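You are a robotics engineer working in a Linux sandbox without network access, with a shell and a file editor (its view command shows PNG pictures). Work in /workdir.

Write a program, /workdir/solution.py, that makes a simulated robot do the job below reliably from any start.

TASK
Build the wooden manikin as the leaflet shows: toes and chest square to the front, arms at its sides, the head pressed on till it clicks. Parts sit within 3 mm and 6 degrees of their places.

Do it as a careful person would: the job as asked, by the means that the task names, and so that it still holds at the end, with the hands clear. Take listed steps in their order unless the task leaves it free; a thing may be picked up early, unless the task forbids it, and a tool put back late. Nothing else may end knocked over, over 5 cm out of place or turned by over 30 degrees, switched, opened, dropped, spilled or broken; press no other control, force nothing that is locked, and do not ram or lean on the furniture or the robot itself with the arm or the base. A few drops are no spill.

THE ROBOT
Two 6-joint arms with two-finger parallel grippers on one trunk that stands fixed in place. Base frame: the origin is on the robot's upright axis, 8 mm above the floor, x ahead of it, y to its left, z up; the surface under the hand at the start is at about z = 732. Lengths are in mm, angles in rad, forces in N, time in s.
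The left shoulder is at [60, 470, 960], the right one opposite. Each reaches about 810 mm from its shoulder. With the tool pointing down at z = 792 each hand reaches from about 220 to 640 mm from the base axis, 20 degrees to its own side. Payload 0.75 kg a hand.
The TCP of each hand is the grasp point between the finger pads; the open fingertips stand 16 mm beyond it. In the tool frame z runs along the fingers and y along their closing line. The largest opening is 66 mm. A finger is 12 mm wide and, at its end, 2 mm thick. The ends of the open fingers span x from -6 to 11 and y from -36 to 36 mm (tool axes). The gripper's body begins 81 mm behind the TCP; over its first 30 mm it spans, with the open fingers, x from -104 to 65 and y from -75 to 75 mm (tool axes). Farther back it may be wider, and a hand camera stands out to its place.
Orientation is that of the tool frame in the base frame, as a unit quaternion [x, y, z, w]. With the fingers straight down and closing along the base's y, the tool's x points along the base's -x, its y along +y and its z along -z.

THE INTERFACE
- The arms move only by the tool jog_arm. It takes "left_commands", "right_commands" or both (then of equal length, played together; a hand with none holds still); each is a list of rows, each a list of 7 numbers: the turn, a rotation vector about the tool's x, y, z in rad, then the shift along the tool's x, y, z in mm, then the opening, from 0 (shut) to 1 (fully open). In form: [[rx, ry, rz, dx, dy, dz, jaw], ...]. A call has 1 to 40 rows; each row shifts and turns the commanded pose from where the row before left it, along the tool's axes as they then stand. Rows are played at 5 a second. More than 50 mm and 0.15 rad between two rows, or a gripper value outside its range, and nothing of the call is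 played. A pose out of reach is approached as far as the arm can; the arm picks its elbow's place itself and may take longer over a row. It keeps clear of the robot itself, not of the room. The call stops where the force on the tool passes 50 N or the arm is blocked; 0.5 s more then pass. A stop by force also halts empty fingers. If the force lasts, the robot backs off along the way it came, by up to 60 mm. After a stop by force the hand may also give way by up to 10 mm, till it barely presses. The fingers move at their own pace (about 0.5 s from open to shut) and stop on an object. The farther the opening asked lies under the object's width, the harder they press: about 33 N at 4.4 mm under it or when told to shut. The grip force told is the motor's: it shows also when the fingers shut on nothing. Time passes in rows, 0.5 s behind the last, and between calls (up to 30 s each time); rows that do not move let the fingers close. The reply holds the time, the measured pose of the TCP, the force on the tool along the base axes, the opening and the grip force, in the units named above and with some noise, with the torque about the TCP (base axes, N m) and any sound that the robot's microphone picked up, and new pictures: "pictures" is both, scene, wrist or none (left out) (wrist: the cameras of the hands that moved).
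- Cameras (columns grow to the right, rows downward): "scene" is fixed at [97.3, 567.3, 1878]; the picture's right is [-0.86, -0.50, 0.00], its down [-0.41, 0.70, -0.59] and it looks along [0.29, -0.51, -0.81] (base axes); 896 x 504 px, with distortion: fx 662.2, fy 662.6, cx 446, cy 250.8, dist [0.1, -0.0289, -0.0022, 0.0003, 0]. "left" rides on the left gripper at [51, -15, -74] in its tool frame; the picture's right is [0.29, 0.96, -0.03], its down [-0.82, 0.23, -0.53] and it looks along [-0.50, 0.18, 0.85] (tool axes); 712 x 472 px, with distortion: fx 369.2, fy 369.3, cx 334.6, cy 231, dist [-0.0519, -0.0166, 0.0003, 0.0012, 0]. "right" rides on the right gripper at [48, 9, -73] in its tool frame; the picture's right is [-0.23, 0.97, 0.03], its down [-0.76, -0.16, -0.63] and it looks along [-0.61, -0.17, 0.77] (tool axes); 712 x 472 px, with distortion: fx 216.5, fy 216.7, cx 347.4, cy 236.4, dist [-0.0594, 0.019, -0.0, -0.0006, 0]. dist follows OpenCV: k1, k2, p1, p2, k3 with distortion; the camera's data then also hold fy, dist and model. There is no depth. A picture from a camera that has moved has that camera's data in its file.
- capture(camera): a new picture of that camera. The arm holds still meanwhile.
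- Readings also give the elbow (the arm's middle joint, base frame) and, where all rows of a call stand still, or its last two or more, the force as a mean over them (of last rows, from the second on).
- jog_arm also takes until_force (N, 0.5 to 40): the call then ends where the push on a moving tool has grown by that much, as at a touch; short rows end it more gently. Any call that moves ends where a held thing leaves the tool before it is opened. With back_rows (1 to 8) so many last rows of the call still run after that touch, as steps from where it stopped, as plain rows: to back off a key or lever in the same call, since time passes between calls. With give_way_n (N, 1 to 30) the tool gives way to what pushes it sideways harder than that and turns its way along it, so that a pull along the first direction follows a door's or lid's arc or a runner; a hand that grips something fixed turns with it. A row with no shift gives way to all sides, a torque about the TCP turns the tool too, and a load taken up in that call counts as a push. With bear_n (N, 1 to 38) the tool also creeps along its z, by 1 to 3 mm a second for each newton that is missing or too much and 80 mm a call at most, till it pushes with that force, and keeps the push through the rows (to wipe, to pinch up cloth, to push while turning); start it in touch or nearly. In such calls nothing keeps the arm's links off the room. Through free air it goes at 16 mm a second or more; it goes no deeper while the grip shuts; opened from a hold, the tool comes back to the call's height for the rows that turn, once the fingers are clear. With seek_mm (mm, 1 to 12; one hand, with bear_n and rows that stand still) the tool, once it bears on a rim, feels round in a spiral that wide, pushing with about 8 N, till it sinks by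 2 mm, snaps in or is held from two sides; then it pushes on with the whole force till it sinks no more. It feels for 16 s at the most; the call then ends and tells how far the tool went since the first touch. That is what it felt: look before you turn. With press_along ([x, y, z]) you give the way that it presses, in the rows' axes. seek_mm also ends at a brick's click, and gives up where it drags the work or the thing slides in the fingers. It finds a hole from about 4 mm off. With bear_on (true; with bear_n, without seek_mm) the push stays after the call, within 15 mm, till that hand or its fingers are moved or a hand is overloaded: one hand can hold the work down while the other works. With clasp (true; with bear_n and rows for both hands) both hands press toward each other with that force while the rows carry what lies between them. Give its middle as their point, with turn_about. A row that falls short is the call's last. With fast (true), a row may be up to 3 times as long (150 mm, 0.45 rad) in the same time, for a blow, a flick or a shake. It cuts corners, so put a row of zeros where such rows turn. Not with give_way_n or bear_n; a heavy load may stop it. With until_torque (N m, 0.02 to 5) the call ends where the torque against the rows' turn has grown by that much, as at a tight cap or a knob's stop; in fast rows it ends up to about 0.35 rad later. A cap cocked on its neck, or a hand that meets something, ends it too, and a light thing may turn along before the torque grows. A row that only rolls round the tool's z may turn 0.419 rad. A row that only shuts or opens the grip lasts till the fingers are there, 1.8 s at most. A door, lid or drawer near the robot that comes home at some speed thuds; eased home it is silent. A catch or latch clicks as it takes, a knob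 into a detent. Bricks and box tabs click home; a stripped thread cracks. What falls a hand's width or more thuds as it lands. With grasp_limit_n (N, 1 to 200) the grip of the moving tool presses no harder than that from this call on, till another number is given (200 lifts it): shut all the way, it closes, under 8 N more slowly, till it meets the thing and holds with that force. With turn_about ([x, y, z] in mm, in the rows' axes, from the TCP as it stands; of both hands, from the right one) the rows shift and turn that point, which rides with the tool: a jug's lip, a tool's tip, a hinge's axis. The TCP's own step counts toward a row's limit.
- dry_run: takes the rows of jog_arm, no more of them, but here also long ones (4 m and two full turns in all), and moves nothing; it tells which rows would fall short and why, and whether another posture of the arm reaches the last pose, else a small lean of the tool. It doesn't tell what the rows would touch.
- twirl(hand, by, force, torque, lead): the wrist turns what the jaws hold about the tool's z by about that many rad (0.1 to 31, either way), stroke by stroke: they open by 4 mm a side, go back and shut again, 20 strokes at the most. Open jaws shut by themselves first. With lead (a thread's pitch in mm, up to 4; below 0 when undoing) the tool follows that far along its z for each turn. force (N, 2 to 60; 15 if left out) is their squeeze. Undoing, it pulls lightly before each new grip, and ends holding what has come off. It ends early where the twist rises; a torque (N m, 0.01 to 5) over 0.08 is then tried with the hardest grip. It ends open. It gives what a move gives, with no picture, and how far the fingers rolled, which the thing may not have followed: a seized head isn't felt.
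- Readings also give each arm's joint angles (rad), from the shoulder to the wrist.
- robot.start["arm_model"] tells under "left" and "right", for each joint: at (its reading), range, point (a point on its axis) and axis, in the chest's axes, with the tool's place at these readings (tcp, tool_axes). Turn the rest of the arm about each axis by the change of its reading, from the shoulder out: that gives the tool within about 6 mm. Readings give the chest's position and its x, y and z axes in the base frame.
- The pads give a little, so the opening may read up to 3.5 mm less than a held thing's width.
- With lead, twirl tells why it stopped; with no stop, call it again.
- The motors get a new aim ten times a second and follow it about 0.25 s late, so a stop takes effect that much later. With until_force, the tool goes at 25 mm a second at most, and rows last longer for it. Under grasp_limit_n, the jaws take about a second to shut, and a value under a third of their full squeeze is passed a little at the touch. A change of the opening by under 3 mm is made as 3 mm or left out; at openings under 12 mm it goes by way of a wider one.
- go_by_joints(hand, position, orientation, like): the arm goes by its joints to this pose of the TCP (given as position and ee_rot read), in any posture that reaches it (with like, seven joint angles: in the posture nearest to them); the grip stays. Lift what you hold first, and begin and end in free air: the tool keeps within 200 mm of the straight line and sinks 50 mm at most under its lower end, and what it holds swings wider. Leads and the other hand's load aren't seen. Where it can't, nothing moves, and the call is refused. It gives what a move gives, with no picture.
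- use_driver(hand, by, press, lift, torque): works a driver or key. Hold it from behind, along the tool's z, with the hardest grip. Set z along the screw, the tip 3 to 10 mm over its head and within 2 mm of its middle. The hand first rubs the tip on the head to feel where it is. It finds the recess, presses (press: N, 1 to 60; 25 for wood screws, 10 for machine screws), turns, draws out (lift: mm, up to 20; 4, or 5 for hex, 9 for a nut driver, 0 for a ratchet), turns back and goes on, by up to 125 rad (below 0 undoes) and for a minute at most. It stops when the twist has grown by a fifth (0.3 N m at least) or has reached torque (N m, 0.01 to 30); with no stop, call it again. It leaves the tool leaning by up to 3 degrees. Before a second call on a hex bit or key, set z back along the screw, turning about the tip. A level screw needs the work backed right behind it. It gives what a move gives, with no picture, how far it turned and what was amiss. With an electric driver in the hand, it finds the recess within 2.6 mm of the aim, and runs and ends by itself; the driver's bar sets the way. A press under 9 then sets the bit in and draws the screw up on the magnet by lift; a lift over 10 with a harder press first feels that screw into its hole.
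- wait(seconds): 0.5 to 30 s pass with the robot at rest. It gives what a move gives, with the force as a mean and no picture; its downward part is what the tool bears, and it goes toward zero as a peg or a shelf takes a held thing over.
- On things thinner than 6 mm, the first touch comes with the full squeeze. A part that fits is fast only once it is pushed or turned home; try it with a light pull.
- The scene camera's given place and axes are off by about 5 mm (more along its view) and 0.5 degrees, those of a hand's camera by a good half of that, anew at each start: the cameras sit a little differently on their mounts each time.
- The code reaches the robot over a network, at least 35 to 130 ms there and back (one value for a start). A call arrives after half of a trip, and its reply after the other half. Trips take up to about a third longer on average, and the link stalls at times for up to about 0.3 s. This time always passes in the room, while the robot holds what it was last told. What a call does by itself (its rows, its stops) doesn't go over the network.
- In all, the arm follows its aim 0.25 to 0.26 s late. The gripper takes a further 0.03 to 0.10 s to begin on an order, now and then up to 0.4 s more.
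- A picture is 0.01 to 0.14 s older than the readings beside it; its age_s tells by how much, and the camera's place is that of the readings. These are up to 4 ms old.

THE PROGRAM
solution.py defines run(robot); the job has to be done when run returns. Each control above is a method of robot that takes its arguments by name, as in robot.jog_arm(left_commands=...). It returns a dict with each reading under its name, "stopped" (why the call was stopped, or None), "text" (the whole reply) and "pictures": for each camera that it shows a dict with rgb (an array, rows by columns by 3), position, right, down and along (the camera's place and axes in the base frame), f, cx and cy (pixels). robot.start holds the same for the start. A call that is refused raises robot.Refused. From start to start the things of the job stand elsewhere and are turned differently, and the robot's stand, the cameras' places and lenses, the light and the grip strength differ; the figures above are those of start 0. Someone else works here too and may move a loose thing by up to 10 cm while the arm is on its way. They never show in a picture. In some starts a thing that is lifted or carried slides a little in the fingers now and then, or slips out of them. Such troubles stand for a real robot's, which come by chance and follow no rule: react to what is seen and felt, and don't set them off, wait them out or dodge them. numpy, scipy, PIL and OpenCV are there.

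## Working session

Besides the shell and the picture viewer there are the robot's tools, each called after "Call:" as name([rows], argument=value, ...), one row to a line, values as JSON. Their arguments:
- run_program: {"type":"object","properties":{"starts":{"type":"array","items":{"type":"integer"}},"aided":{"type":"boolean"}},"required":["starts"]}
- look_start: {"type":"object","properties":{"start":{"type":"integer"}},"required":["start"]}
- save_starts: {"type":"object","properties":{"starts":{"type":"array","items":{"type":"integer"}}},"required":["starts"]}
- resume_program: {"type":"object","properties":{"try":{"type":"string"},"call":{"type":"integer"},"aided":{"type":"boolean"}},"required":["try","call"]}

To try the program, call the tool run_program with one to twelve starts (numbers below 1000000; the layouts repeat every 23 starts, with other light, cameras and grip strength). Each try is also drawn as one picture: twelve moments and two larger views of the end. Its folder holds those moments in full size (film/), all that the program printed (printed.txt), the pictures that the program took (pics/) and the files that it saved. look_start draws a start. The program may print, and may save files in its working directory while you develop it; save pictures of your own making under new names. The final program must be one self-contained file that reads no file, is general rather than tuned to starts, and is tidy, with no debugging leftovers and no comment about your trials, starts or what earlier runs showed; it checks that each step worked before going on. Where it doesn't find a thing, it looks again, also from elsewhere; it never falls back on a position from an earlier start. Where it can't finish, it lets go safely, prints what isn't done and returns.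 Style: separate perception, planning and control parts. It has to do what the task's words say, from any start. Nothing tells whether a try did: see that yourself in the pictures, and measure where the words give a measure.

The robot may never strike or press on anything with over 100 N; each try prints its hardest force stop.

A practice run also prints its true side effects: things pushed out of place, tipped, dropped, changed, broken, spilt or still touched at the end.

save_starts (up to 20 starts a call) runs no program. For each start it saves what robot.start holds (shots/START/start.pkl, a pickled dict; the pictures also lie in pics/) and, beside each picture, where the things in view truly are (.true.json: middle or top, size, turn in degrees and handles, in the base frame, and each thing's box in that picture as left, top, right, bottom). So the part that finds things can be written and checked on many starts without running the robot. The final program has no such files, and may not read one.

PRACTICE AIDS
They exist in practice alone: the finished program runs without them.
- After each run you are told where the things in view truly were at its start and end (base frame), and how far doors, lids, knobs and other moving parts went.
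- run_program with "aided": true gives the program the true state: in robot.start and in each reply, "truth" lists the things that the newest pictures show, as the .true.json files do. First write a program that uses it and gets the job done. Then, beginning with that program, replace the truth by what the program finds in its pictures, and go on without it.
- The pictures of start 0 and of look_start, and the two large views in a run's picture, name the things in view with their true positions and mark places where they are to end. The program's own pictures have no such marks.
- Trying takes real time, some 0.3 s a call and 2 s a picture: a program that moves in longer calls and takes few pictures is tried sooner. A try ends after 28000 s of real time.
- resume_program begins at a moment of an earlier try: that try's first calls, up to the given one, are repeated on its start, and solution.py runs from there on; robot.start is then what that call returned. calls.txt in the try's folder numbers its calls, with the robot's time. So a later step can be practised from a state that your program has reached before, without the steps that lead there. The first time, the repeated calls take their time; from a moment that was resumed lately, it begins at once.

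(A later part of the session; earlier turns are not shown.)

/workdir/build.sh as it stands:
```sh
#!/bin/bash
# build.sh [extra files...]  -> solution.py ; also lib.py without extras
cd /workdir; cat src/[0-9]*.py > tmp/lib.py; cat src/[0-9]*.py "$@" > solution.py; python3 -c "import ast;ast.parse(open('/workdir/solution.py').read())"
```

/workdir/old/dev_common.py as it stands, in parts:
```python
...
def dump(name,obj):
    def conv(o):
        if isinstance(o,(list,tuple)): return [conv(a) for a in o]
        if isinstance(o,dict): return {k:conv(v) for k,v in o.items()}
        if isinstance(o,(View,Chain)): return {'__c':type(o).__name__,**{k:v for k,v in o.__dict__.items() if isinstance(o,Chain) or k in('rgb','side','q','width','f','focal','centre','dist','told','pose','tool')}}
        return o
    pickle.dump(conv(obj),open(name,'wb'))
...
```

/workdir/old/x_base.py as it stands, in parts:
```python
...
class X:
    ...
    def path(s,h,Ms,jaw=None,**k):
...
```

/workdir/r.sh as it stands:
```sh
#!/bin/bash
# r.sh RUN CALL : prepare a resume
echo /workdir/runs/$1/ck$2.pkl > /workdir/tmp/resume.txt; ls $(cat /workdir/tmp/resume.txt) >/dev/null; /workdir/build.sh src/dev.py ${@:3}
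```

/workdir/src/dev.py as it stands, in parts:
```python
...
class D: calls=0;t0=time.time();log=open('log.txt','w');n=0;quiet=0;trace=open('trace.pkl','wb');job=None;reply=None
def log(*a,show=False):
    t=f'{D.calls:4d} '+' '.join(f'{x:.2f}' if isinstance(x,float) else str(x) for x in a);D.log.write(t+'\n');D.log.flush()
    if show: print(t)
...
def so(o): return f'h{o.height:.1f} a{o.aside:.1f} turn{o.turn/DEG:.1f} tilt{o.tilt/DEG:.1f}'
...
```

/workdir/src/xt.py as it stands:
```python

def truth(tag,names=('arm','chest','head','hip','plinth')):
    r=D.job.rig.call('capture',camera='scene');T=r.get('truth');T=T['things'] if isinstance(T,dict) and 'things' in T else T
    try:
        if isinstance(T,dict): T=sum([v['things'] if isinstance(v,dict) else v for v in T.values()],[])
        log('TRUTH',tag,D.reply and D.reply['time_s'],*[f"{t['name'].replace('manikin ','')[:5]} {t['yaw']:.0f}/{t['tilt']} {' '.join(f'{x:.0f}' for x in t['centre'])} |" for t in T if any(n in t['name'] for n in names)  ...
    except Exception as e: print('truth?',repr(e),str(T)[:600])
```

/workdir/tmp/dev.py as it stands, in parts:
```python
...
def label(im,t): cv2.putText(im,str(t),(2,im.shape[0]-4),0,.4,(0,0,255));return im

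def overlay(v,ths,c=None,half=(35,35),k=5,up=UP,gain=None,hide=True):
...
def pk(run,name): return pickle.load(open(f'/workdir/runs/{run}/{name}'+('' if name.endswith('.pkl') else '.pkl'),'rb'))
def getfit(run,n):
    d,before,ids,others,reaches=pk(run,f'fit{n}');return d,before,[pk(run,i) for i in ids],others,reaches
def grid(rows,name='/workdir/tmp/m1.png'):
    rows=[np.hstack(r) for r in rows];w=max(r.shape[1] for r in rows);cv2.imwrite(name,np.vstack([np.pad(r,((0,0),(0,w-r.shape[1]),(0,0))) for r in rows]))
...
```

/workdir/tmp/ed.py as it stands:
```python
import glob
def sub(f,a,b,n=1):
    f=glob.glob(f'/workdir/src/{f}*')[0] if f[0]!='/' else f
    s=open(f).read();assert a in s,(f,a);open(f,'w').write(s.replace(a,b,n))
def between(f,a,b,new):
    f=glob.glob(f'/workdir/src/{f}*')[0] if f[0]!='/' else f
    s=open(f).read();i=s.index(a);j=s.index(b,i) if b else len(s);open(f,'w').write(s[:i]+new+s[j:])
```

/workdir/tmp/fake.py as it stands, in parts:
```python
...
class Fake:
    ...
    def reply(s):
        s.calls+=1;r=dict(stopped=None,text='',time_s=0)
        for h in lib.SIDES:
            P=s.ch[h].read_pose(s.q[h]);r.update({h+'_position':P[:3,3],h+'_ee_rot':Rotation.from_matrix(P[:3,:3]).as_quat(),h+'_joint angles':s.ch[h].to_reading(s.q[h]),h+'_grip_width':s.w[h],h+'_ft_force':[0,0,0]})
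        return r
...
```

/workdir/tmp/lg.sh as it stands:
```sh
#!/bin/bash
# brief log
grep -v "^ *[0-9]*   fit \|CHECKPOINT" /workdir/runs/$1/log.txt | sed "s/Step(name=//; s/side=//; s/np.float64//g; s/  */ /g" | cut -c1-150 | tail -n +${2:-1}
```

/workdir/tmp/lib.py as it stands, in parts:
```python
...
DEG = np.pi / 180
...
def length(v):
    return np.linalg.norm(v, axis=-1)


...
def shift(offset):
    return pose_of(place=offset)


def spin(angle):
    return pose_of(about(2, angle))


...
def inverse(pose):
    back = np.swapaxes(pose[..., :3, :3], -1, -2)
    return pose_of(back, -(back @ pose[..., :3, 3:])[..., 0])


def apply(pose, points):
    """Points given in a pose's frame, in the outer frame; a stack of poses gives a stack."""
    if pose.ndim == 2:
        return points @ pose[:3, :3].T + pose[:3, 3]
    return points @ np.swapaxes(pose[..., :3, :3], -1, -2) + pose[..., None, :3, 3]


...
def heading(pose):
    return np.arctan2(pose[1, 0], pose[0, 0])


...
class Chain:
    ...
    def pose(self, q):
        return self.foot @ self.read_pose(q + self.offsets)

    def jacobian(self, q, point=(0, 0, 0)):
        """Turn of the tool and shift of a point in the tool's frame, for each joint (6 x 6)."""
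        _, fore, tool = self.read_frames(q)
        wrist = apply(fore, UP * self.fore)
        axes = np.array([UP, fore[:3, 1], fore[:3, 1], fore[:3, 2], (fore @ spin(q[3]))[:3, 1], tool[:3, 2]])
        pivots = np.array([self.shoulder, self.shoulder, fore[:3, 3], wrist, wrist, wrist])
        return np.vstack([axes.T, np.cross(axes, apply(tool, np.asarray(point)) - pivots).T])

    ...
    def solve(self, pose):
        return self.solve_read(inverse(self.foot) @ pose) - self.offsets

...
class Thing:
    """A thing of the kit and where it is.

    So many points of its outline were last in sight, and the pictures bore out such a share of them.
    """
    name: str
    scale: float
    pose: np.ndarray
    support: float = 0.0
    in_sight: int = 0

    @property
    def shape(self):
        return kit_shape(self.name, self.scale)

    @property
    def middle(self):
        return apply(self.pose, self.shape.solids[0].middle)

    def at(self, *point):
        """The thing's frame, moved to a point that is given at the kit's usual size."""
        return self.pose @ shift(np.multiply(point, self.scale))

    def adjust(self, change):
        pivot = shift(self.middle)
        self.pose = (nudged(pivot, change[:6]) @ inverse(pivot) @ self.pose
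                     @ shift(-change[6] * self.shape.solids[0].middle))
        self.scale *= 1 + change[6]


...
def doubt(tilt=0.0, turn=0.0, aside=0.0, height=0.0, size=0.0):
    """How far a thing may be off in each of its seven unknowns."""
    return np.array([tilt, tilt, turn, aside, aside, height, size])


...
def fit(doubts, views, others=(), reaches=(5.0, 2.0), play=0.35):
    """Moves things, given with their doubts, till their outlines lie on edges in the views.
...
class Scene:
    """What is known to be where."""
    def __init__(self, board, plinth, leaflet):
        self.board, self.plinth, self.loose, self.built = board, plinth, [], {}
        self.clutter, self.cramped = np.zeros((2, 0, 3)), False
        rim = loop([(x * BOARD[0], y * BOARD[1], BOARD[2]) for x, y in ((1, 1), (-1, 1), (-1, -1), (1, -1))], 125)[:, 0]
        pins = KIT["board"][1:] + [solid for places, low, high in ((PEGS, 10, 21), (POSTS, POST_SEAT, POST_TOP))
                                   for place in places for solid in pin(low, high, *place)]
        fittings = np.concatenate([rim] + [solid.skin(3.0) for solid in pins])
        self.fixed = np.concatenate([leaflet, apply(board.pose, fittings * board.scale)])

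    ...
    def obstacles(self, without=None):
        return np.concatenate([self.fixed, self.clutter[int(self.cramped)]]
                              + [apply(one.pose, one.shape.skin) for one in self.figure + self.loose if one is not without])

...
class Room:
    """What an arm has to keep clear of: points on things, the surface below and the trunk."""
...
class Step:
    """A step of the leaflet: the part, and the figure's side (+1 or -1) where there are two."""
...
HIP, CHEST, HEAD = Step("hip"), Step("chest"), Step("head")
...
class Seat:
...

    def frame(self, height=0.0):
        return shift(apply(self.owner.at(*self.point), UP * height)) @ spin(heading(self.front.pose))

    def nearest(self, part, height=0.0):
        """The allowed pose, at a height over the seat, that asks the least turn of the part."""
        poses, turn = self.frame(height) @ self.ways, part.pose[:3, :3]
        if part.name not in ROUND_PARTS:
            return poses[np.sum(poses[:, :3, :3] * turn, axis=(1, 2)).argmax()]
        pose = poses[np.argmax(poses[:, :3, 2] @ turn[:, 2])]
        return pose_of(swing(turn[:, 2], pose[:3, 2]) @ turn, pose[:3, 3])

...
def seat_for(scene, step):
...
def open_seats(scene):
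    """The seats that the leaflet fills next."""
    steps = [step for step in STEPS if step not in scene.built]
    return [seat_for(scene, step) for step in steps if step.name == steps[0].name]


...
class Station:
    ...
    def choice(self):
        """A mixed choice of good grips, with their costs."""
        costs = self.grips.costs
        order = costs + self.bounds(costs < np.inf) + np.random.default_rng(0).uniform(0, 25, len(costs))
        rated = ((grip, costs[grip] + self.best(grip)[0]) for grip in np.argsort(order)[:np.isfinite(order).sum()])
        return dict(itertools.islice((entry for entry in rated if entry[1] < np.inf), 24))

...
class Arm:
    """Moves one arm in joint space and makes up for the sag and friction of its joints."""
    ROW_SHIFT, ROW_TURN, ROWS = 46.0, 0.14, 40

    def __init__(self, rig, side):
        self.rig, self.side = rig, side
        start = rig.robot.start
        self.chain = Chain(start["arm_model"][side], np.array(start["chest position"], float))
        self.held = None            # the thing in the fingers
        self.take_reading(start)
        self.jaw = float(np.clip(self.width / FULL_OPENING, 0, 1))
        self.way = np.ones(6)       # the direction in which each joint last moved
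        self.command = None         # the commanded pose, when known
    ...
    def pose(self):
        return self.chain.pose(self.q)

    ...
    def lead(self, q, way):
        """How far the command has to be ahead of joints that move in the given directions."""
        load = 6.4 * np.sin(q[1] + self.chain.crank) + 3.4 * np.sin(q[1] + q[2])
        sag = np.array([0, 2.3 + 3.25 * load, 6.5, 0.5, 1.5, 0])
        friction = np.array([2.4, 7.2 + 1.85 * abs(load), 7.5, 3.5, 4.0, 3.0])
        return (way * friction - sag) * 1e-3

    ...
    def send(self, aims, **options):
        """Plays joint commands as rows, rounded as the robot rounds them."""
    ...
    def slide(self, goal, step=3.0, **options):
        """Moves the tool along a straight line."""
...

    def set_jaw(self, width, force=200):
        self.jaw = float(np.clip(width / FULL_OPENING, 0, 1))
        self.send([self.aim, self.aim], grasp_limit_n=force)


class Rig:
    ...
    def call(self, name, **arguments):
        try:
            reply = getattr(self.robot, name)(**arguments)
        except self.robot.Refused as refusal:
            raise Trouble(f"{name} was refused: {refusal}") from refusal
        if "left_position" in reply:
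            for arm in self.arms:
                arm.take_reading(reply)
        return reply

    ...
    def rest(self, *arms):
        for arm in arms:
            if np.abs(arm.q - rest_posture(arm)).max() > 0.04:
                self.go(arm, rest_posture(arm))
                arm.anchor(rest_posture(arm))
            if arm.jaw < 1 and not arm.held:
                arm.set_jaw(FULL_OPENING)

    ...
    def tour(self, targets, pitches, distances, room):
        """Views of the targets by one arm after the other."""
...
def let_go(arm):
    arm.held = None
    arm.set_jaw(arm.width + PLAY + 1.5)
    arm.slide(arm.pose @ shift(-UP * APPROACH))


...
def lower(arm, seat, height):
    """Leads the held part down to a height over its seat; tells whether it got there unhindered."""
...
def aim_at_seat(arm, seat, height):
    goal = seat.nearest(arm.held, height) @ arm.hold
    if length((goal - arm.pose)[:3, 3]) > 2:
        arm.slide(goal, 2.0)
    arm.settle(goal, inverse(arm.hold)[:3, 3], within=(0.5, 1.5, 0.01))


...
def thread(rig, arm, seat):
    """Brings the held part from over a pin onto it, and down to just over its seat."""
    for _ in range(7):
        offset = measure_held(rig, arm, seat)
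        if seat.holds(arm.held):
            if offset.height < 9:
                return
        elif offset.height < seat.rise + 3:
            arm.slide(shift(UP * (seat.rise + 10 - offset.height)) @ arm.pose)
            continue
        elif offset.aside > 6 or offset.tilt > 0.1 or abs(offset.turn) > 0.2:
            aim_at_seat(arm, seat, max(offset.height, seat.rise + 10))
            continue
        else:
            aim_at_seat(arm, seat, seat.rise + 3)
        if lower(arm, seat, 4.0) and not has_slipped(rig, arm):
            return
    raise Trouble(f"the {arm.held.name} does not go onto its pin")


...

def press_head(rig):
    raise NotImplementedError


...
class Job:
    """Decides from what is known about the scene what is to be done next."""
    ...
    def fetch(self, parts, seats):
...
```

```bash
cd /workdir && cat > src/x2.py <<'EOF'

def set_down(rig,arm,seat):
    head=arm.held
    aim_at_seat(arm, seat, min(seat.offset(arm.held).height, 8.0))
    arm.set_jaw(0);truth('before',('head','plinth','chest'))
    C=np.array([4,4.1,4.5,10,9,10])*1e-6
    point=inverse(arm.hold)[:3,3];goal=seat.nearest(head,3.0)@arm.hold
    arm.slide(goal,2.0);q=arm.chain.solve(goal);f0=arm.force.copy()
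    way=arm.way.copy()
    for F in (0,4,8,12,16,20,24,28,32,36,40):
        aim=q+arm.lead(q,way)-C*arm.chain.jacobian(q+arm.chain.offsets,point)[5]*F
        arm.send([(arm.aim+aim)/2,aim,aim])
        log(F,so(seat.offset(head)),(head.pose-seat.frame())[:3,3],arm.force,arm.width,D.reply[arm.side+'_gripper_force'],show=True)
        truth(F,('head','plinth','chest'))
    arm.send(np.linspace(arm.aim,arm.q+arm.lead(arm.q,0),6)[1:]);arm.way=np.zeros(6)
    log('eased',so(seat.offset(head)),(head.pose-seat.frame())[:3,3],arm.force,show=True)
    truth('eased')
    let_go(arm);truth('after')
    raise ValueError
def _run(robot):
    job=Job(robot);rig=job.rig;scene=job.scene
    job.fetch([p for p in scene.loose if p.name=='head'],open_seats(scene))
EOF
python3 - <<'EOF'
import sys;sys.path.insert(0,'tmp')
from ed import *
sub('52','''            if offset.height < 9:
''','''            if offset.height < stop + 5:
''')
sub('52','''    for _ in range(7):
        offset = measure_held''','''    stop = 9.0 if seat.step == HEAD else 4.0
    for _ in range(7):
        offset = measure_held''')
sub('52','if lower(arm, seat, 4.0) and not','if lower(arm, seat, stop) and not')
EOF
./r.sh 031_start8 827 src/xt.py src/x2.py
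```

```text
(no output)
```

Call:
resume_program(try="031_start8", call=827, aided=true)

```text
start 8: the program ran to its end; ended at 1559 s after 74 calls; force stops 0; side effects: none; picture: runs/033_start8/film.png
truly, at the start (base frame, mm): manikin plinth middle [321.0, -92.0, 827.0], turned 113.0 degrees; manikin shin middle [459.0, 12.0, 781.0], turned 140.0 degrees; manikin thigh middle [424.0, 117.0, 782.0], turned 155.0 degrees; manikin shin middle [491.0, -83.0, 781.0], turned 93.0 degrees; manikin thigh middle [475.0, -279.0, 782.0], turned -125.0 degrees; hip block middle [350.0, 120.0, 807.0], turned 7.0 degrees; waist ball middle [272.0, 57.0, 761.0], turned -59.0 degrees; chest block middle [398.0, 201.0, 777.0], turned 83.0 degrees; manikin arm middle [463.0, 173.0, 821.0], turned -89.0 degrees; manikin arm middle [447.0, -227.0, 821.0], turned -89.0 degrees; manikin head middle [429.0, -177.0, 764.0], turned 120.0 degrees; manikin board middle [374.0, -41.0, 812.0], turned -89.0 degrees; folded teal t-shirt middle [596.0, 392.0, 793.0]
truly, at the end (base frame, mm): manikin plinth middle [322.0, -92.0, 827.0], turned 113.0 degrees; manikin shin middle [327.0, -77.0, 799.0], turned 114.0 degrees; manikin thigh middle [326.0, -104.0, 857.0], turned 23.0 degrees; manikin shin middle [337.0, -99.0, 799.0], turned 112.0 degrees; manikin thigh middle [317.0, -81.0, 857.0], turned -105.0 degrees; hip block middle [321.0, -92.0, 940.0], turned -67.0 degrees; waist ball middle [322.0, -92.0, 926.0], turned -96.0 degrees; chest block middle [321.0, -92.0, 958.0], turned -68.0 degrees; manikin arm middle [309.0, -62.0, 918.0], turned 111.0 degrees; manikin arm middle [334.0, -124.0, 918.0], turned -65.0 degrees; manikin head middle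 [321.0, -92.0, 1004.0], turned -23.0 degrees; manikin board middle [375.0, -41.0, 812.0], turned -89.0 degrees; manikin leaflet middle [688.0, -136.0, 876.0], turned -97.0 degrees; folded teal t-shirt middle [596.0, 392.0, 793.0]; folded teal t-shirt middle [598.0, 386.0, 773.0]; folded teal t-shirt middle [601.0, 394.0, 753.0]
/0 321 -92 958 | head -22/1 322 -92 1013 |
 877 4 h5.0 a1.1 turn-0.0 tilt0.6 [1.01 0.47 4.97] [-0.1  0.1 10. ] 24.20 32.80
 878 TRUTH 4 1539.00 plint 113/0 322 -92 827 | chest -68/0 322 -92 958 | head -22/0 322 -92 1010 |
 879 8 h4.4 a1.3 turn-0.0 tilt0.6 [1.19 0.69 4.43] [ 1.1  0.  12.8] 24.20 32.20
 880 TRUTH 8 1540.40 plint 113/0 322 -92 827 | chest -68/0 322 -92 958 | head -23/0 322 -92 1010 |
 881 12 h3.3 a0.3 turn0.0 tilt0.3 [0.27 0.15 3.34] [ 1.3  0.6 15.6] 24.20 32.80
 882 TRUTH 12 1541.80 plint 113/0 322 -92 827 | chest -67/0 321 -92 958 | head -23/1 322 -92 1008 |
 883 SOUND heard: snap ['stopped', 'text', 'time_s', 'chest position', 'chest axes', 'heard', 'truth', 'pictures']
 883 16 h-1.0 a0.5 turn0.0 tilt0.2 [ 0.49 -0.07 -0.96] [ 0.8  1.4 17.1] 24.20 32.40
 884 TRUTH 16 1543.20 plint 113/0 322 -92 827 | chest -68/0 321 -93 958 | head -23/1 322 -92 1004 |
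 885 20 h-1.0 a0.6 turn-0.0 tilt0.3 [ 0.63 -0.06 -1.05] [ 0.2  1.1 19.7] 24.20 32.70
 886 TRUTH 20 1544.70 plint 113/0 322 -92 827 | chest -68/0 321 -92 958 | head -23/1 322 -92 1004 |
 887 24 h-1.3 a0.8 turn-0.0 tilt0.2 [ 0.8   0.06 -1.34] [ 1.9  0.4 24.6] 24.20 33.20
 888 TRUTH 24 1546.10 plint 113/0 322 -92 827 | chest -68/1 322 -92 958 | head -23/1 322 -92 1004 |
 889 28 h-1.3 a0.8 turn0.0 tilt0.2 [ 0.79  0.05 -1.3 ] [-0.5 -1.1 26.1] 24.20 32.80
 890 TRUTH 28 1547.50 plint 113/0 322 -92 827 | chest -68/1 322 -92 958 | head -23/1 322 -92 1004 |
 891 32 h-1.4 a0.7 turn0.0 tilt0.3 [ 0.72  0.   -1.37] [ 1.3  0.8 28.5] 24.20 32.60
 892 TRUTH 32 1548.90 plint 113/0 322 -92 827 | chest -68/1 322 -92 958 | head -23/1 322 -92 1004 |
 893 36 h-1.5 a1.0 turn0.0 tilt0.2 [ 0.98  0.25 -1.45] [ 1.5 -0.6 34.8] 24.20 32.90
 894 TRUTH 36 1550.30 plint 113/0 322 -92 827 | chest -68/1 322 -92 957 | head -23/1 322 -92 1004 |
 895 40 h-1.4 a1.1 turn0.0 tilt0.3 [ 1.06  0.41 -1.43] [ 3.1  0.4 39.2] 24.20 32.60
 896 TRUTH 40 1551.70 plint 113/0 322 -92 827 | chest -68/1 322 -92 957 | head -23/1 322 -91 1004 |
 897 eased h-1.1 a1.4 turn0.0 tilt0.4 [ 1.22  0.69 -1.13] [-3.2 -1.   1.4]
 898 TRUTH eased 1553.50 plint 113/0 322 -92 827 | hip b -67/1 322 -92 940 | chest -68/1 322 -92 958 | arm 111/4 309 -61 918 | arm -65/4 335 -123 918 | head -23/1 323 -91 1004 |
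 901 TRUTH after 1558.80 plint 113/0 322 -92 827 | hip b -67/0 321 -92 940 | chest -68/0 321 -92 958 | arm 111/4 309 -62 918 | arm -65/3 334 -124 918 | head -23/0 321 -92 1004 |
 901 EXC ValueError() fetch:2134 deliver:2150 put:1996 set_down:2380
 901 END 277s
```

```bash
cd /workdir && tmp/lg.sh 031_start4 | awk '$1>=670' | grep -v "PLACED \(shin\|thigh\|hip\|waist\)" | head -70 | cut -c1-110
```

```text
 677 PLACED chest 0 h-0.8 a0.3 turn-0.6 tilt0.5 1502s
 680 GRASP arm left cost 7.3 w15.1 at [539. 144. 868.] dir [ 0.1 -0.27 -0.96] -> (-215, 90, 120.0)
 694 closed 13.60 err [2.14 0.57 0.65]
 719 measured h26.8 a1.4 turn5.2 tilt0.6 rise 16.39
 723 aimed h20.0 a0.1 turn-0.2 tilt0.7
 725 lowered False h12.1 a0.7 turn-0.1 tilt0.4 [10.2 -4.2 1.2]
 735 measured h13.6 a0.5 turn0.4 tilt3.4 rise 16.39
 746 measured h24.1 a0.9 turn-1.2 tilt3.2 rise 16.39
 750 aimed h19.7 a0.3 turn0.3 tilt0.3
 756 lowered True h2.8 a0.8 turn0.2 tilt0.1 [ 3.9 -0.7 2.3]
 761 aimed h1.9 a0.7 turn-0.0 tilt0.2
 764 lowered True h1.6 a1.3 turn0.2 tilt0.6 [ 9.9 -4.7 1. ]
 765 TROUBLE the left arm cannot follow a straight line there fetch deliver put set_down let_go slide
 823 FOUND arm0.57 head0.55 arm0.64
 823 GRASP arm left cost 1.8 w12.5 at [541. 143. 867.] dir [ 0.37 0.41 -0.83] -> 'arm', -1)
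 837 closed 11.50 err [ 0.1 -0.12 -0.22]
 852 measured h26.3 a1.1 turn0.9 tilt0.7 rise 16.90
 856 aimed h19.1 a0.3 turn-0.2 tilt0.4
 861 lowered True h3.4 a0.6 turn-0.3 tilt0.2 [ 3. -10.9 -0.4]
 865 aimed h2.8 a0.5 turn-0.2 tilt0.4
 867 lowered True h0.3 a1.0 turn-0.2 tilt0.2 [-1.9 3.2 0.2]
 879 PLACED arm -1 h1.0 a1.4 turn1.0 tilt4.0 2031s
 882 GRASP arm right cost 1.2 w12.5 at [ 541. -263. 867.] dir [-0.03 0.41 -0.91] -> 'arm', 1)
 899 closed 11.50 err [0.11 1.11 1.43]
 914 fit_from 41 arm 0.67 292
 914 measured h32.9 a0.5 turn2.7 tilt1.8 rise 16.90
 915 aimed h20.9 a0.1 turn0.1 tilt0.3
 921 lowered True h4.3 a0.3 turn0.0 tilt0.0 [0.6 0.5 1.2]
 923 aimed h4.2 a0.3 turn0.0 tilt0.0
 924 lowered True h0.5 a0.6 turn0.0 tilt0.1 [0.7 0.3 2. ]
 936 PLACED arm 1 h0.3 a1.3 turn3.7 tilt3.3 2165s
 939 GRASP arm right cost 1.6 w12.5 at [ 397. -115. 967.] dir [-0.19 0.04 -0.98] -> 'arm', 1)
 954 closed 11.20 err [-1.83 -0.44 -1.61]
 964 measured h0.6 a0.8 turn-1.8 tilt4.5 rise 16.90
 974 aimed h0.4 a0.8 turn-0.2 tilt1.3
 974 lowered True h0.4 a0.8 turn-0.2 tilt1.3 [2.5 2.1 0.1]
 989 GRASP arm right cost 1.5 w12.5 at [ 396. -116. 967.] dir [-0.19 0.05 -0.98] -> 'arm', 1)
1004 closed 11.20 err [-0.43 -0.74 -1.19]
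1015 measured h0.2 a0.5 turn0.6 tilt4.1 rise 16.90
1017 aimed h0.7 a0.5 turn0.2 tilt0.1
1018 lowered True h0.3 a0.1 turn-0.3 tilt0.4 [5.4 2.9 0.1]
1067 PLACED chest 0 h-0.2 a0.2 turn-0.7 tilt0.4 2920s
1067 PLACED arm -1 h0.5 a0.7 turn-6.3 tilt4.0 2920s
1067 GRASP arm right cost 1.1 w12.5 at [346. -84. 967.] dir [ 0.33 -0.24 -0.91] -> 'arm', -1)
1081 closed 11.20 err [-0.11 0.29 -1.27]
1091 measured h1.2 a1.7 turn-6.9 tilt4.8 rise 16.90
1093 aimed h1.0 a0.5 turn0.3 tilt0.6
1095 lowered True h0.6 a0.2 turn-0.1 tilt0.2 [-2.1 -5.8 -1.7]
1144 PLACED chest 0 h-0.2 a0.7 turn-2.1 tilt0.5 3293s
1144 GRASP chest right cost 0.0 w28.7 at [ 371. -100. 955.] dir [-0.01 -0. -1. ] -> 'chest', 0)
1160 closed 27.30 err [-0.15 -1.31 0.85]
1170 measured h-0.1 a2.1 turn-2.1 tilt1.2 rise 61.48
1173 aimed h0.1 a0.7 turn-0.1 tilt0.6
1173 lowered True h0.1 a0.7 turn-0.1 tilt0.6 [-2.2 -3.2 1. ]
1222 PLACED chest 0 h-0.1 a0.1 turn-0.5 tilt0.4 3487s
1222 PLACED arm -1 h0.6 a0.8 turn1.4 tilt3.8 3487s
1222 PLACED arm 1 h0.5 a0.7 turn10.7 tilt4.3 3487s
1222 GRASP arm right cost 1.5 w12.5 at [ 397. -117. 967.] dir [-0.22 0.1 -0.97] -> 'arm', 1)
1236 closed 11.50 err [0.01 0.23 0.2 ]
1246 measured h-0.0 a0.4 turn2.1 tilt5.2 rise 16.90
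1250 aimed h0.6 a0.4 turn-0.1 tilt0.8
1250 lowered True h0.6 a0.4 turn-0.1 tilt0.8 [ 6.7 4.7 -0.5]
1265 GRASP arm right cost 1.6 w12.5 at [ 397. -117. 966.] dir [-0.2 0.04 -0.98] -> 'arm', 1)
1279 closed 11.20 err [-0.99 -0.22 0.37]
1289 measured h0.8 a0.5 turn2.4 tilt4.5 rise 16.90
1292 aimed h1.2 a0.5 turn-0.1 tilt0.4
1295 lowered True h0.6 a0.6 turn0.1 tilt0.1 [ 7.4 5.4 -0.2]
1344 PLACED chest 0 h-0.2 a0.4 turn0.0 tilt0.5 4118s
1344 PLACED arm -1 h0.1 a0.9 turn1.6 tilt3.7 4118s
1344 PLACED arm 1 h0.2 a0.7 turn3.4 tilt3.9 4118s
```

```bash
cd /workdir && tmp/lg.sh 031_start8 | awk '$1>=864' | grep -v "PLACED \(shin\|thigh\|hip\|waist\)" | head -64 | cut -c1-110
```

```text
 864 PLACED chest 0 h-0.6 a0.4 turn0.2 tilt0.5 1869s
 864 PLACED arm 1 h0.4 a0.7 turn-3.4 tilt4.0 1869s
 864 GRASP arm left cost 1.3 w12.4 at [306. -65. 971.] dir [ 0.19 -0.53 -0.83] -> 'arm', 1)
 875 fit_from 1 arm 0.41 177
 880 closed 11.20 err [ 0.43 -0.39 -0.4 ]
 890 measured h0.8 a1.4 turn-0.5 tilt3.6 rise 16.70
 892 aimed h0.2 a0.6 turn-0.1 tilt0.3
 892 lowered True h0.2 a0.6 turn-0.1 tilt0.3 [-3.1 6.4 -0.4]
 941 PLACED chest 0 h-0.8 a0.3 turn-1.6 tilt0.7 2221s
 941 PLACED arm 1 h0.7 a0.8 turn-3.4 tilt3.9 2221s
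 941 GRASP arm left cost 1.3 w12.4 at [306. -65. 971.] dir [ 0.19 -0.52 -0.83] -> 'arm', 1)
 952 fit_from 1 arm 0.42 177
 955 closed 11.20 err [-0.99 0.83 0.53]
 965 measured h0.8 a1.7 turn0.6 tilt3.4 rise 16.70
 970 aimed h0.9 a0.3 turn-0.0 tilt0.2
 971 lowered True h-0.7 a0.8 turn-0.1 tilt0.2 [ 0.6 -1.3 4.9]
1020 PLACED chest 0 h-0.9 a0.7 turn5.0 tilt1.2 2543s
1020 GRASP chest right cost 0.0 w28.3 at [318. -92. 959.] dir [ 0. -0.02 -1. ] -> 'chest', 0)
1034 closed 27.00 err [-0.59 -0.03 -0.8 ]
1044 measured h-0.7 a1.6 turn3.2 tilt2.1 rise 60.69
1054 aimed h-0.8 a1.0 turn-0.2 tilt1.7
1054 lowered True h-0.8 a1.0 turn-0.2 tilt1.7 [1. 2.8 8.7]
1103 PLACED chest 0 h-0.5 a0.5 turn-0.6 tilt0.8 2819s
1103 PLACED arm 1 h0.2 a0.7 turn-3.3 tilt3.9 2819s
1103 GRASP arm left cost 1.2 w12.4 at [306. -66. 971.] dir [ 0.19 -0.52 -0.83] -> 'arm', 1)
1117 closed 11.20 err [-0.9 -0.48 0.52]
1127 measured h0.7 a1.8 turn-3.3 tilt3.3 rise 16.70
1132 aimed h0.8 a0.8 turn-0.1 tilt0.4
1133 lowered True h0.5 a1.0 turn0.3 tilt0.3 [ 2.4 -6.8 -0.3]
1182 PLACED chest 0 h-0.6 a0.7 turn-1.4 tilt0.4 3187s
1182 PLACED arm 1 h0.3 a0.9 turn-4.3 tilt3.9 3187s
1182 GRASP arm left cost 1.2 w12.4 at [307. -65. 971.] dir [ 0.18 -0.53 -0.83] -> 'arm', 1)
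1193 fit_from 1 arm 0.39 181
1197 closed 11.20 err [-0.15 0.16 0.27]
1207 measured h0.3 a1.2 turn-0.7 tilt3.9 rise 16.70
1208 aimed h0.6 a0.4 turn-0.3 tilt0.3
1208 lowered True h0.6 a0.4 turn-0.3 tilt0.3 [-2. 6.2 -0.9]
1223 GRASP arm left cost 1.1 w12.4 at [306. -65. 972.] dir [ 0.17 -0.52 -0.83] -> 'arm', 1)
1237 closed 11.00 err [-1.69 -0.73 0.69]
1247 fit_from 41 arm 0.51 245
1247 measured h0.5 a0.9 turn-2.0 tilt3.3 rise 16.70
1252 aimed h0.1 a0.5 turn0.0 tilt0.8
1252 lowered True h0.1 a0.5 turn0.0 tilt0.8 [-3.1 5.3 -0.3]
1264 TROUBLE the arm is not seen where it should be inspect straighten locate_on_seat require_seen
1321 FOUND head0.65
1355 PLACED chest 0 h-0.7 a0.2 turn-1.4 tilt0.5 3850s
1355 PLACED arm 1 h0.4 a0.7 turn-7.5 tilt4.0 3850s
1355 GRASP arm left cost 1.2 w12.4 at [307. -65. 972.] dir [ 0.16 -0.54 -0.83] -> 'arm', 1)
1366 fit_from 1 arm 0.44 176
1371 closed 11.00 err [-0.03 -0.42 -0.93]
1381 measured h0.1 a1.3 turn-6.0 tilt3.5 rise 16.70
1382 aimed h-0.8 a0.2 turn-0.1 tilt0.2
1382 lowered True h-0.8 a0.2 turn-0.1 tilt0.2 [-2.4 5.6 -0.3]
1431 PLACED chest 0 h-0.5 a0.6 turn-0.7 tilt0.7 4197s
1431 PLACED arm 1 h0.0 a1.0 turn-3.1 tilt3.9 4197s
1431 PLACED arm -1 h0.6 a0.9 turn8.1 tilt4.1 4197s
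1431 GRASP arm right cost 1.3 w12.4 at [ 330. -120. 971.] dir [-0.21 0.35 -0.91] -> 'arm', -1)
1447 closed 11.20 err [-0.31 -1.3 -1.02]
1457 measured h0.3 a0.7 turn2.4 tilt5.0 rise 16.70
1459 aimed h0.3 a0.4 turn-0.0 tilt0.5
1459 lowered True h0.3 a0.4 turn-0.0 tilt0.5 [-4.5 -3. -1.3]
1508 PLACED chest 0 h-0.7 a1.0 turn-2.8 tilt1.0 4457s
1508 GRASP chest left cost 0.0 w28.3 at [318. -93. 959.] dir [ 0.19 -0.46 -0.87] -> 'chest', 0)
1524 closed 27.00 err [ 0.48 -0.71 -0.57]
```

```bash
cd /workdir && cat > tmp/s2.py <<'EOF'
from dev import *
d,before,views,others,re=getfit('031_start8',82)
T=list(d);a=T[-2]
print([round(length(v.eye-a.middle)) for v in views])
c=apply(a.pose,np.array([10,0,-42.]))
ims=[label(overlay(v,T,c,(22,68),5),i) for i,v in enumerate(views)]
grid([[ims[i] for i in (0,1,2,3,4,8)]])
EOF
python3 tmp/s2.py
```

```text
[150, 193, 133, 143, 136, 206, 204, 168, 125, 173]
```

View /workdir/tmp/m1.png

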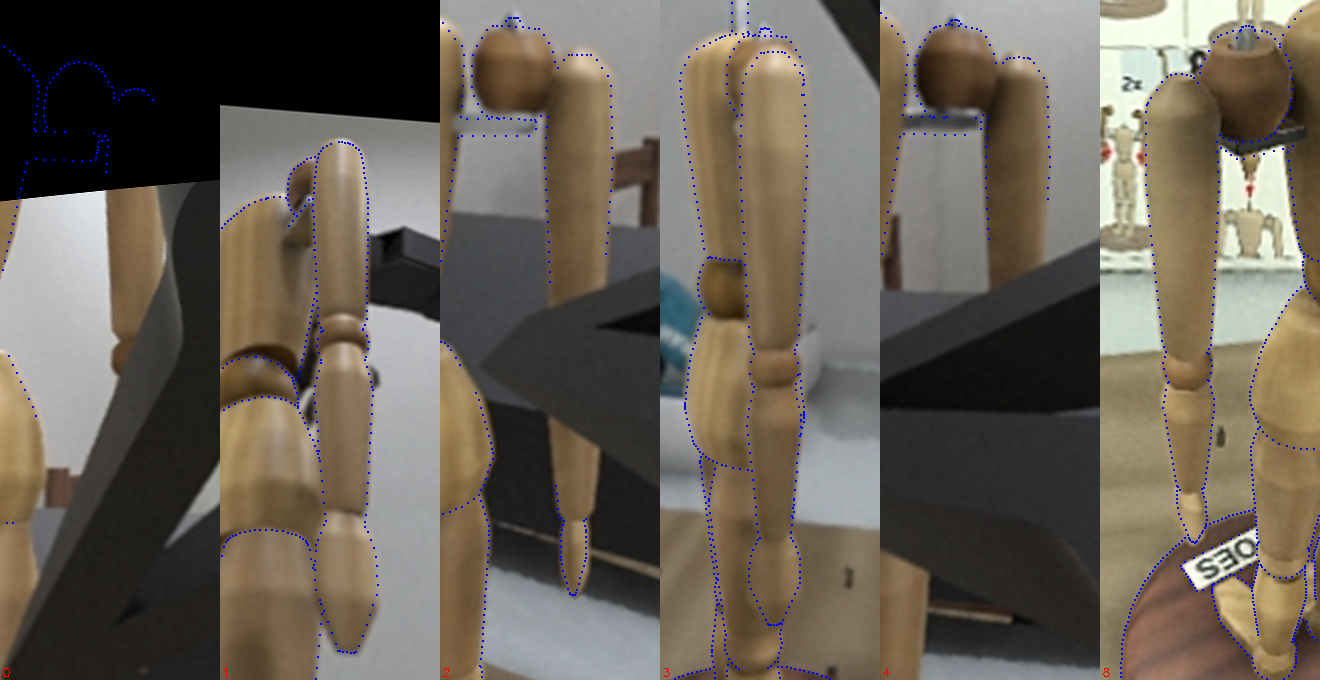

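```bash
cd /workdir && python3 - <<'EOF'
import sys;sys.path.insert(0,'tmp')
from ed import *
sub('50','''    ROW_SHIFT, ROW_TURN, ROWS = 46.0, 0.14, 40
''','''    ROW_SHIFT, ROW_TURN, ROWS = 46.0, 0.14, 40
    SOFTNESS = np.array([4.0, 4.1, 4.5, 10.0, 9.0, 10.0]) * 1e-6    # rad for each N mm
''')
sub('50','''    def set_jaw(self''','''    def push_down(self, q, point, force):
        """Holds the joints at q and winds them up, so that a point of the tool pushes straight down."""
        torques = -force * self.chain.jacobian(q + self.chain.offsets, point)[5]
        aim = q + self.lead(q, self.way) + self.SOFTNESS * torques
        self.send([*np.linspace(self.aim, aim, 4)[1:], aim])

    def set_jaw(self''')
sub('50','''        if "left_position" in reply:
''','''        self.heard = str(reply.get("heard") or "")
        if "left_position" in reply:
''')
between('52','def set_down','def put','''def press_home(rig, arm, seat):
    """Pushes the held head down, harder and harder till it clicks, and then eases off."""
    point, goal = inverse(arm.hold)[:3, 3], seat.nearest(arm.held, 3.0) @ arm.hold
    arm.set_jaw(0)
    try:
        arm.slide(goal, 2.0)
        for force in range(6, 43, 4):
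            arm.push_down(arm.chain.solve(goal), point, force)
            if rig.scene.clicked or arm.force[2] > 43:
                break
            rig.scene.clicked = "snap" in rig.heard or "click" in rig.heard
    finally:
        arm.push_down(arm.q, point, 0)


def set_down(rig, arm, seat):
    """Sets the held part, which is just over its seat, straight and down, and lets go of it."""
    aim_at_seat(arm, seat, min(seat.offset(arm.held).height, seat.halt))
    if seat.step == HEAD:
        press_home(rig, arm, seat)
    else:
        lower(arm, seat, 0.0)
    let_go(arm)


''')
sub('52','''    stop = 9.0 if seat.step == HEAD else 4.0
''','')
sub('52','stop + 5','seat.halt + 5');sub('52','seat, stop)','seat, seat.halt)')
between('52','def press_head',None,'')
sub('42','''    def frame(self, height=0.0):''','''    @property
    def halt(self):
        """The height down to which a part slides freely."""
        return 9.0 if self.step == HEAD else 4.0

    def frame(self, height=0.0):''')
sub('34','''        self.clutter, self.cramped = np.zeros((2, 0, 3)), False
''','''        self.clutter, self.cramped = np.zeros((2, 0, 3)), False
        self.clicked = False
''')
EOF
cat > src/x3.py <<'EOF'

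Scene.clicked=False
def _run(robot):
    job=Job(robot);rig=job.rig;scene=job.scene
    job.fetch([p for p in scene.loose if p.name=='head'],open_seats(scene))
    rig.rest(*rig.arms);truth('a',('arm','chest','shin','plinth'))
    room=Room(scene.obstacles(),scene.floor)
    T=[apply(scene.built[Step('arm',s)].pose,np.array([6,0,7.])) for s in(1,-1)]
    V=rig.tour(np.repeat(T,5,0),(0.6,1.6),(60,110),room)+rig.tour(np.repeat(T,4,0),(0.0,0.7),(60,110),room)
    pickle.dump((job,V),open('many.pkl','wb'));truth('b',('arm','chest','shin','plinth'))
EOF
./r.sh 031_start8 827 src/xt.py src/x3.py
```

```text
(no output)
```

Call:
resume_program(try="031_start8", call=827, aided=true)

```text
start 8: the program ran to its end; ended at 1759 s after 176 calls; force stops 0; side effects: none; picture: runs/034_start8/film.png
truly, at the start (base frame, mm): manikin plinth middle [321.0, -92.0, 827.0], turned 113.0 degrees; manikin shin middle [459.0, 12.0, 781.0], turned 140.0 degrees; manikin thigh middle [424.0, 117.0, 782.0], turned 155.0 degrees; manikin shin middle [491.0, -83.0, 781.0], turned 93.0 degrees; manikin thigh middle [475.0, -279.0, 782.0], turned -125.0 degrees; hip block middle [350.0, 120.0, 807.0], turned 7.0 degrees; waist ball middle [272.0, 57.0, 761.0], turned -59.0 degrees; chest block middle [398.0, 201.0, 777.0], turned 83.0 degrees; manikin arm middle [463.0, 173.0, 821.0], turned -89.0 degrees; manikin arm middle [447.0, -227.0, 821.0], turned -89.0 degrees; manikin head middle [429.0, -177.0, 764.0], turned 120.0 degrees; manikin board middle [374.0, -41.0, 812.0], turned -89.0 degrees; folded teal t-shirt middle [596.0, 392.0, 793.0]
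truly, at the end (base frame, mm): manikin plinth middle [322.0, -92.0, 827.0], turned 113.0 degrees; manikin shin middle [327.0, -77.0, 799.0], turned 115.0 degrees; manikin thigh middle [326.0, -104.0, 857.0], turned 23.0 degrees; manikin shin middle [337.0, -99.0, 799.0], turned 112.0 degrees; manikin thigh middle [317.0, -81.0, 857.0], turned -105.0 degrees; hip block middle [322.0, -92.0, 940.0], turned -67.0 degrees; waist ball middle [322.0, -92.0, 926.0], turned -97.0 degrees; chest block middle [322.0, -92.0, 958.0], turned -68.0 degrees; manikin arm middle [310.0, -61.0, 918.0], turned 110.0 degrees; manikin arm middle [335.0, -123.0, 918.0], turned -64.0 degrees; manikin head middle [322.0, -92.0, 1004.0], turned -23.0 degrees; teal t-shirt middle [496.0, -486.0, 779.0], its own corners (two of the hem, then the upper outer ends) [[436.0, -484.0, 748.0], [490.0, -483.0, 748.0], [524.0, -589.0, 748.0], [452.0, -405.0, 748.0]], the middle of its top edge [580.0, -501.0, 750.0], 19% lying open; shirt basket middle [493.0, -497.0, 771.0], turned -94.0 degrees; folded teal t-shirt middle [596.0, 392.0, 793.0]; folded teal t-shirt middle [598.0, 386.0, 773.0]; folded teal t-shirt middle [601.0, 394.0, 753.0]
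 872 SOUND heard: snap ['stopped', 'text', 'time_s', 'chest position', 'chest axes', 'heard', 'truth', 'pictures']
 890 TRUTH a 1569.80 plint 113/0 322 -92 827 | shin 115/0 327 -77 799 | shin 112/0 337 -99 799 | chest -68/0 322 -92 958 | arm 110/4 310 -61 918 | arm -64/4 335 -123 918 |
1003 TRUTH b 1758.70 plint 113/0 322 -92 827 | shin 115/0 327 -77 799 | shin 112/0 337 -99 799 | chest -68/0 322 -92 958 | arm 110/4 310 -61 918 | arm -64/4 335 -123 918 |
1003 END 407s
```

```bash
cd /workdir && cat > tmp/s3.py <<'EOF'
from dev import *
job,V=pk('034_start8','many');sc=job.scene
P=sc.plinth
for s in(1,-1):
    a=sc.built[Step('arm',s)];seat=seat_for(sc,Step('arm',s));c=apply(a.pose,np.array([6,0,7.]))
    def m(vs,t0=0,d=doubt(.02,.1,1.5,1),re=(3.,1.8,1.8)):
        t=replace(a,pose=shift(a.pose[:3,3])@spin(t0*DEG)@shift(-a.pose[:3,3])@a.pose);fit({t:d},vs,[o for o in sc.things if o is not a],re,.7);return seat.offset(t).turn/DEG,t
    print('arm',s,'start',seat.offset(a).turn/DEG,'all',[round(m(V,t)[0],1) for t in(-6,0,6)])
    a.pose=m(V)[1].pose
    for i,v in enumerate(V):
        e=apply(inverse(a.pose),v.eye)-[6,0,7]
        if length(e)<230:
            r=[m([v],t) for t in(-4,4)]
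            if r[0][1].in_sight>20: print(i,v.side[0],f'd{length(e):.0f} az{np.arctan2(e[1],e[0])/DEG:.0f} el{np.arcsin(e[2]/length(e))/DEG:.0f}',np.round([x[0] for x in r],1),r[0][1].in_sight,end=' | ')
    print()
    ch=np.random.default_rng(0)
    for n in(3,6,10):
        r=[m([V[i] for i in ch.choice(len(V),n,False)],ch.normal(0,3))[0] for _ in range(12)];print(n,np.mean(r).round(1),np.std(r).round(1))
t=replace(P);fit({t:doubt(.01,.03,1,1)},V,[o for o in sc.things if o is not P]);print('plinth',(heading(t.pose)-heading(P.pose))/DEG)
EOF
python3 tmp/s3.py
```

```text
arm 1 start -0.3914697537709258 all [np.float64(-3.1), np.float64(-2.8), np.float64(-2.7)]
0 l d136 az-40 el42 [-2.8 -2. ] 155 | 1 l d157 az-54 el69 [-4.5 -3.8] 130 | 2 l d169 az-91 el44 [-1.8  0.1] 67 | 3 l d180 az-85 el33 [-5.4 -1.5] 201 | 4 l d139 az-59 el48 [-4.2 -2.4] 188 | 5 l d167 az-95 el63 [-1.6 -0.5] 50 | 6 l d145 az48 el63 [-4.9 -3.3] 145 | 7 l d177 az142 el67 [-3.4 -1.9] 112 | 8 l d188 az-19 el73 [-2.8 -2.3] 109 | 9 l d175 az8 el64 [-4.  -4.1] 170 | 10 r d165 az103 el37 [-8.1 -6.9] 190 | 11 r d180 az116 el29 [-8.  -6.2] 189 | 14 r d212 az-160 el48 [-3.5 -2.9] 97 | 15 r d186 az26 el78 [-5.6 -4.2] 88 | 16 r d193 az159 el53 [-5.  -4.1] 117 | 18 r d212 az-150 el10 [-5.3 -3.6] 150 | 19 r d190 az-89 el66 [-3.8 -2.6] 128 | 20 l d123 az16 el40 [-0.9  1.7] 178 | 21 l d137 az-29 el61 [-3.3 -2.9] 168 | 22 l d143 az-37 el46 [-2.3 -1.6] 156 | 23 l d146 az-76 el-2 [-11.7  -8.4] 88 | 24 l d187 az-93 el45 [-1.7 -0.2] 181 | 25 l d129 az-71 el19 [-7.2 -5.5] 118 | 26 l d140 az-63 el12 [-4.5 -3.6] 175 | 27 l d162 az-84 el-6 [-17.4  -5.7] 170 | 29 r d189 az129 el-5 [-3.9 -2.4] 153 | 30 r d166 az114 el22 [-7.4 -5.7] 178 | 34 r d180 az-125 el-0 [2.2 4.2] 168 | 
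3 -3.7 2.0
6 -3.4 0.8
10 -3.2 1.0
arm -1 start 0.302259930532467 all [np.float64(2.5), np.float64(2.5), np.float64(2.4)]
0 l d187 az154 el24 [3.4 5.1] 147 | 1 l d189 az156 el46 [1.2 2.1] 137 | 2 l d184 az121 el38 [1.7 3. ] 186 | 3 l d199 az118 el28 [1.9 3.2] 191 | 4 l d178 az145 el31 [0.1 1.2] 180 | 5 l d182 az135 el52 [-0.1  0.7] 177 | 6 l d183 az-164 el40 [3.5 5. ] 96 | 7 l d175 az-134 el70 [4.  4.7] 98 | 10 r d172 az-117 el34 [2.9 5.6] 101 | 11 r d170 az-101 el31 [2.7 8.4] 98 | 12 r d179 az-17 el49 [1.  1.4] 165 | 13 r d194 az6 el63 [4.7 5.3] 178 | 14 r d180 az42 el70 [3.5 4.2] 129 | 16 r d169 az-76 el73 [4.1 5.2] 84 | 17 r d191 az-6 el49 [0.8 1.6] 185 | 18 r d156 az39 el22 [2.5 3.3] 176 | 19 r d206 az138 el54 [2.2 6.1] 111 | 21 l d182 az163 el35 [-0.7  0.6] 87 | 22 l d194 az156 el27 [4.7 6.3] 137 | 23 l d175 az122 el-5 [2.7 6.7] 160 | 24 l d199 az117 el40 [0.  0.9] 187 | 25 l d164 az131 el11 [0.7 2.5] 166 | 26 l d182 az134 el6 [1.7 2.5] 160 | 27 l d181 az113 el-7 [3.9 4. ] 120 | 28 r d196 az-43 el25 [0.9 1.7] 155 | 29 r d157 az-77 el-2 [-3.4  0.3] 122 | 30 r d159 az-103 el24 [5.8 7.5] 109 | 31 r d150 az-22 el60 [0.6 0.9] 180 | 32 r d182 az-14 el18 [0.2 1.5] 172 | 33 r d167 az10 el-6 [3.2 6.7] 171 | 34 r d148 az72 el4 [5.3 7.5] 80 | 35 r d190 az18 el20 [2.3 2.8] 173 | 
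3 2.7 1.1
6 2.7 1.3
10 2.2 0.5
plinth -0.11751662088627493
```

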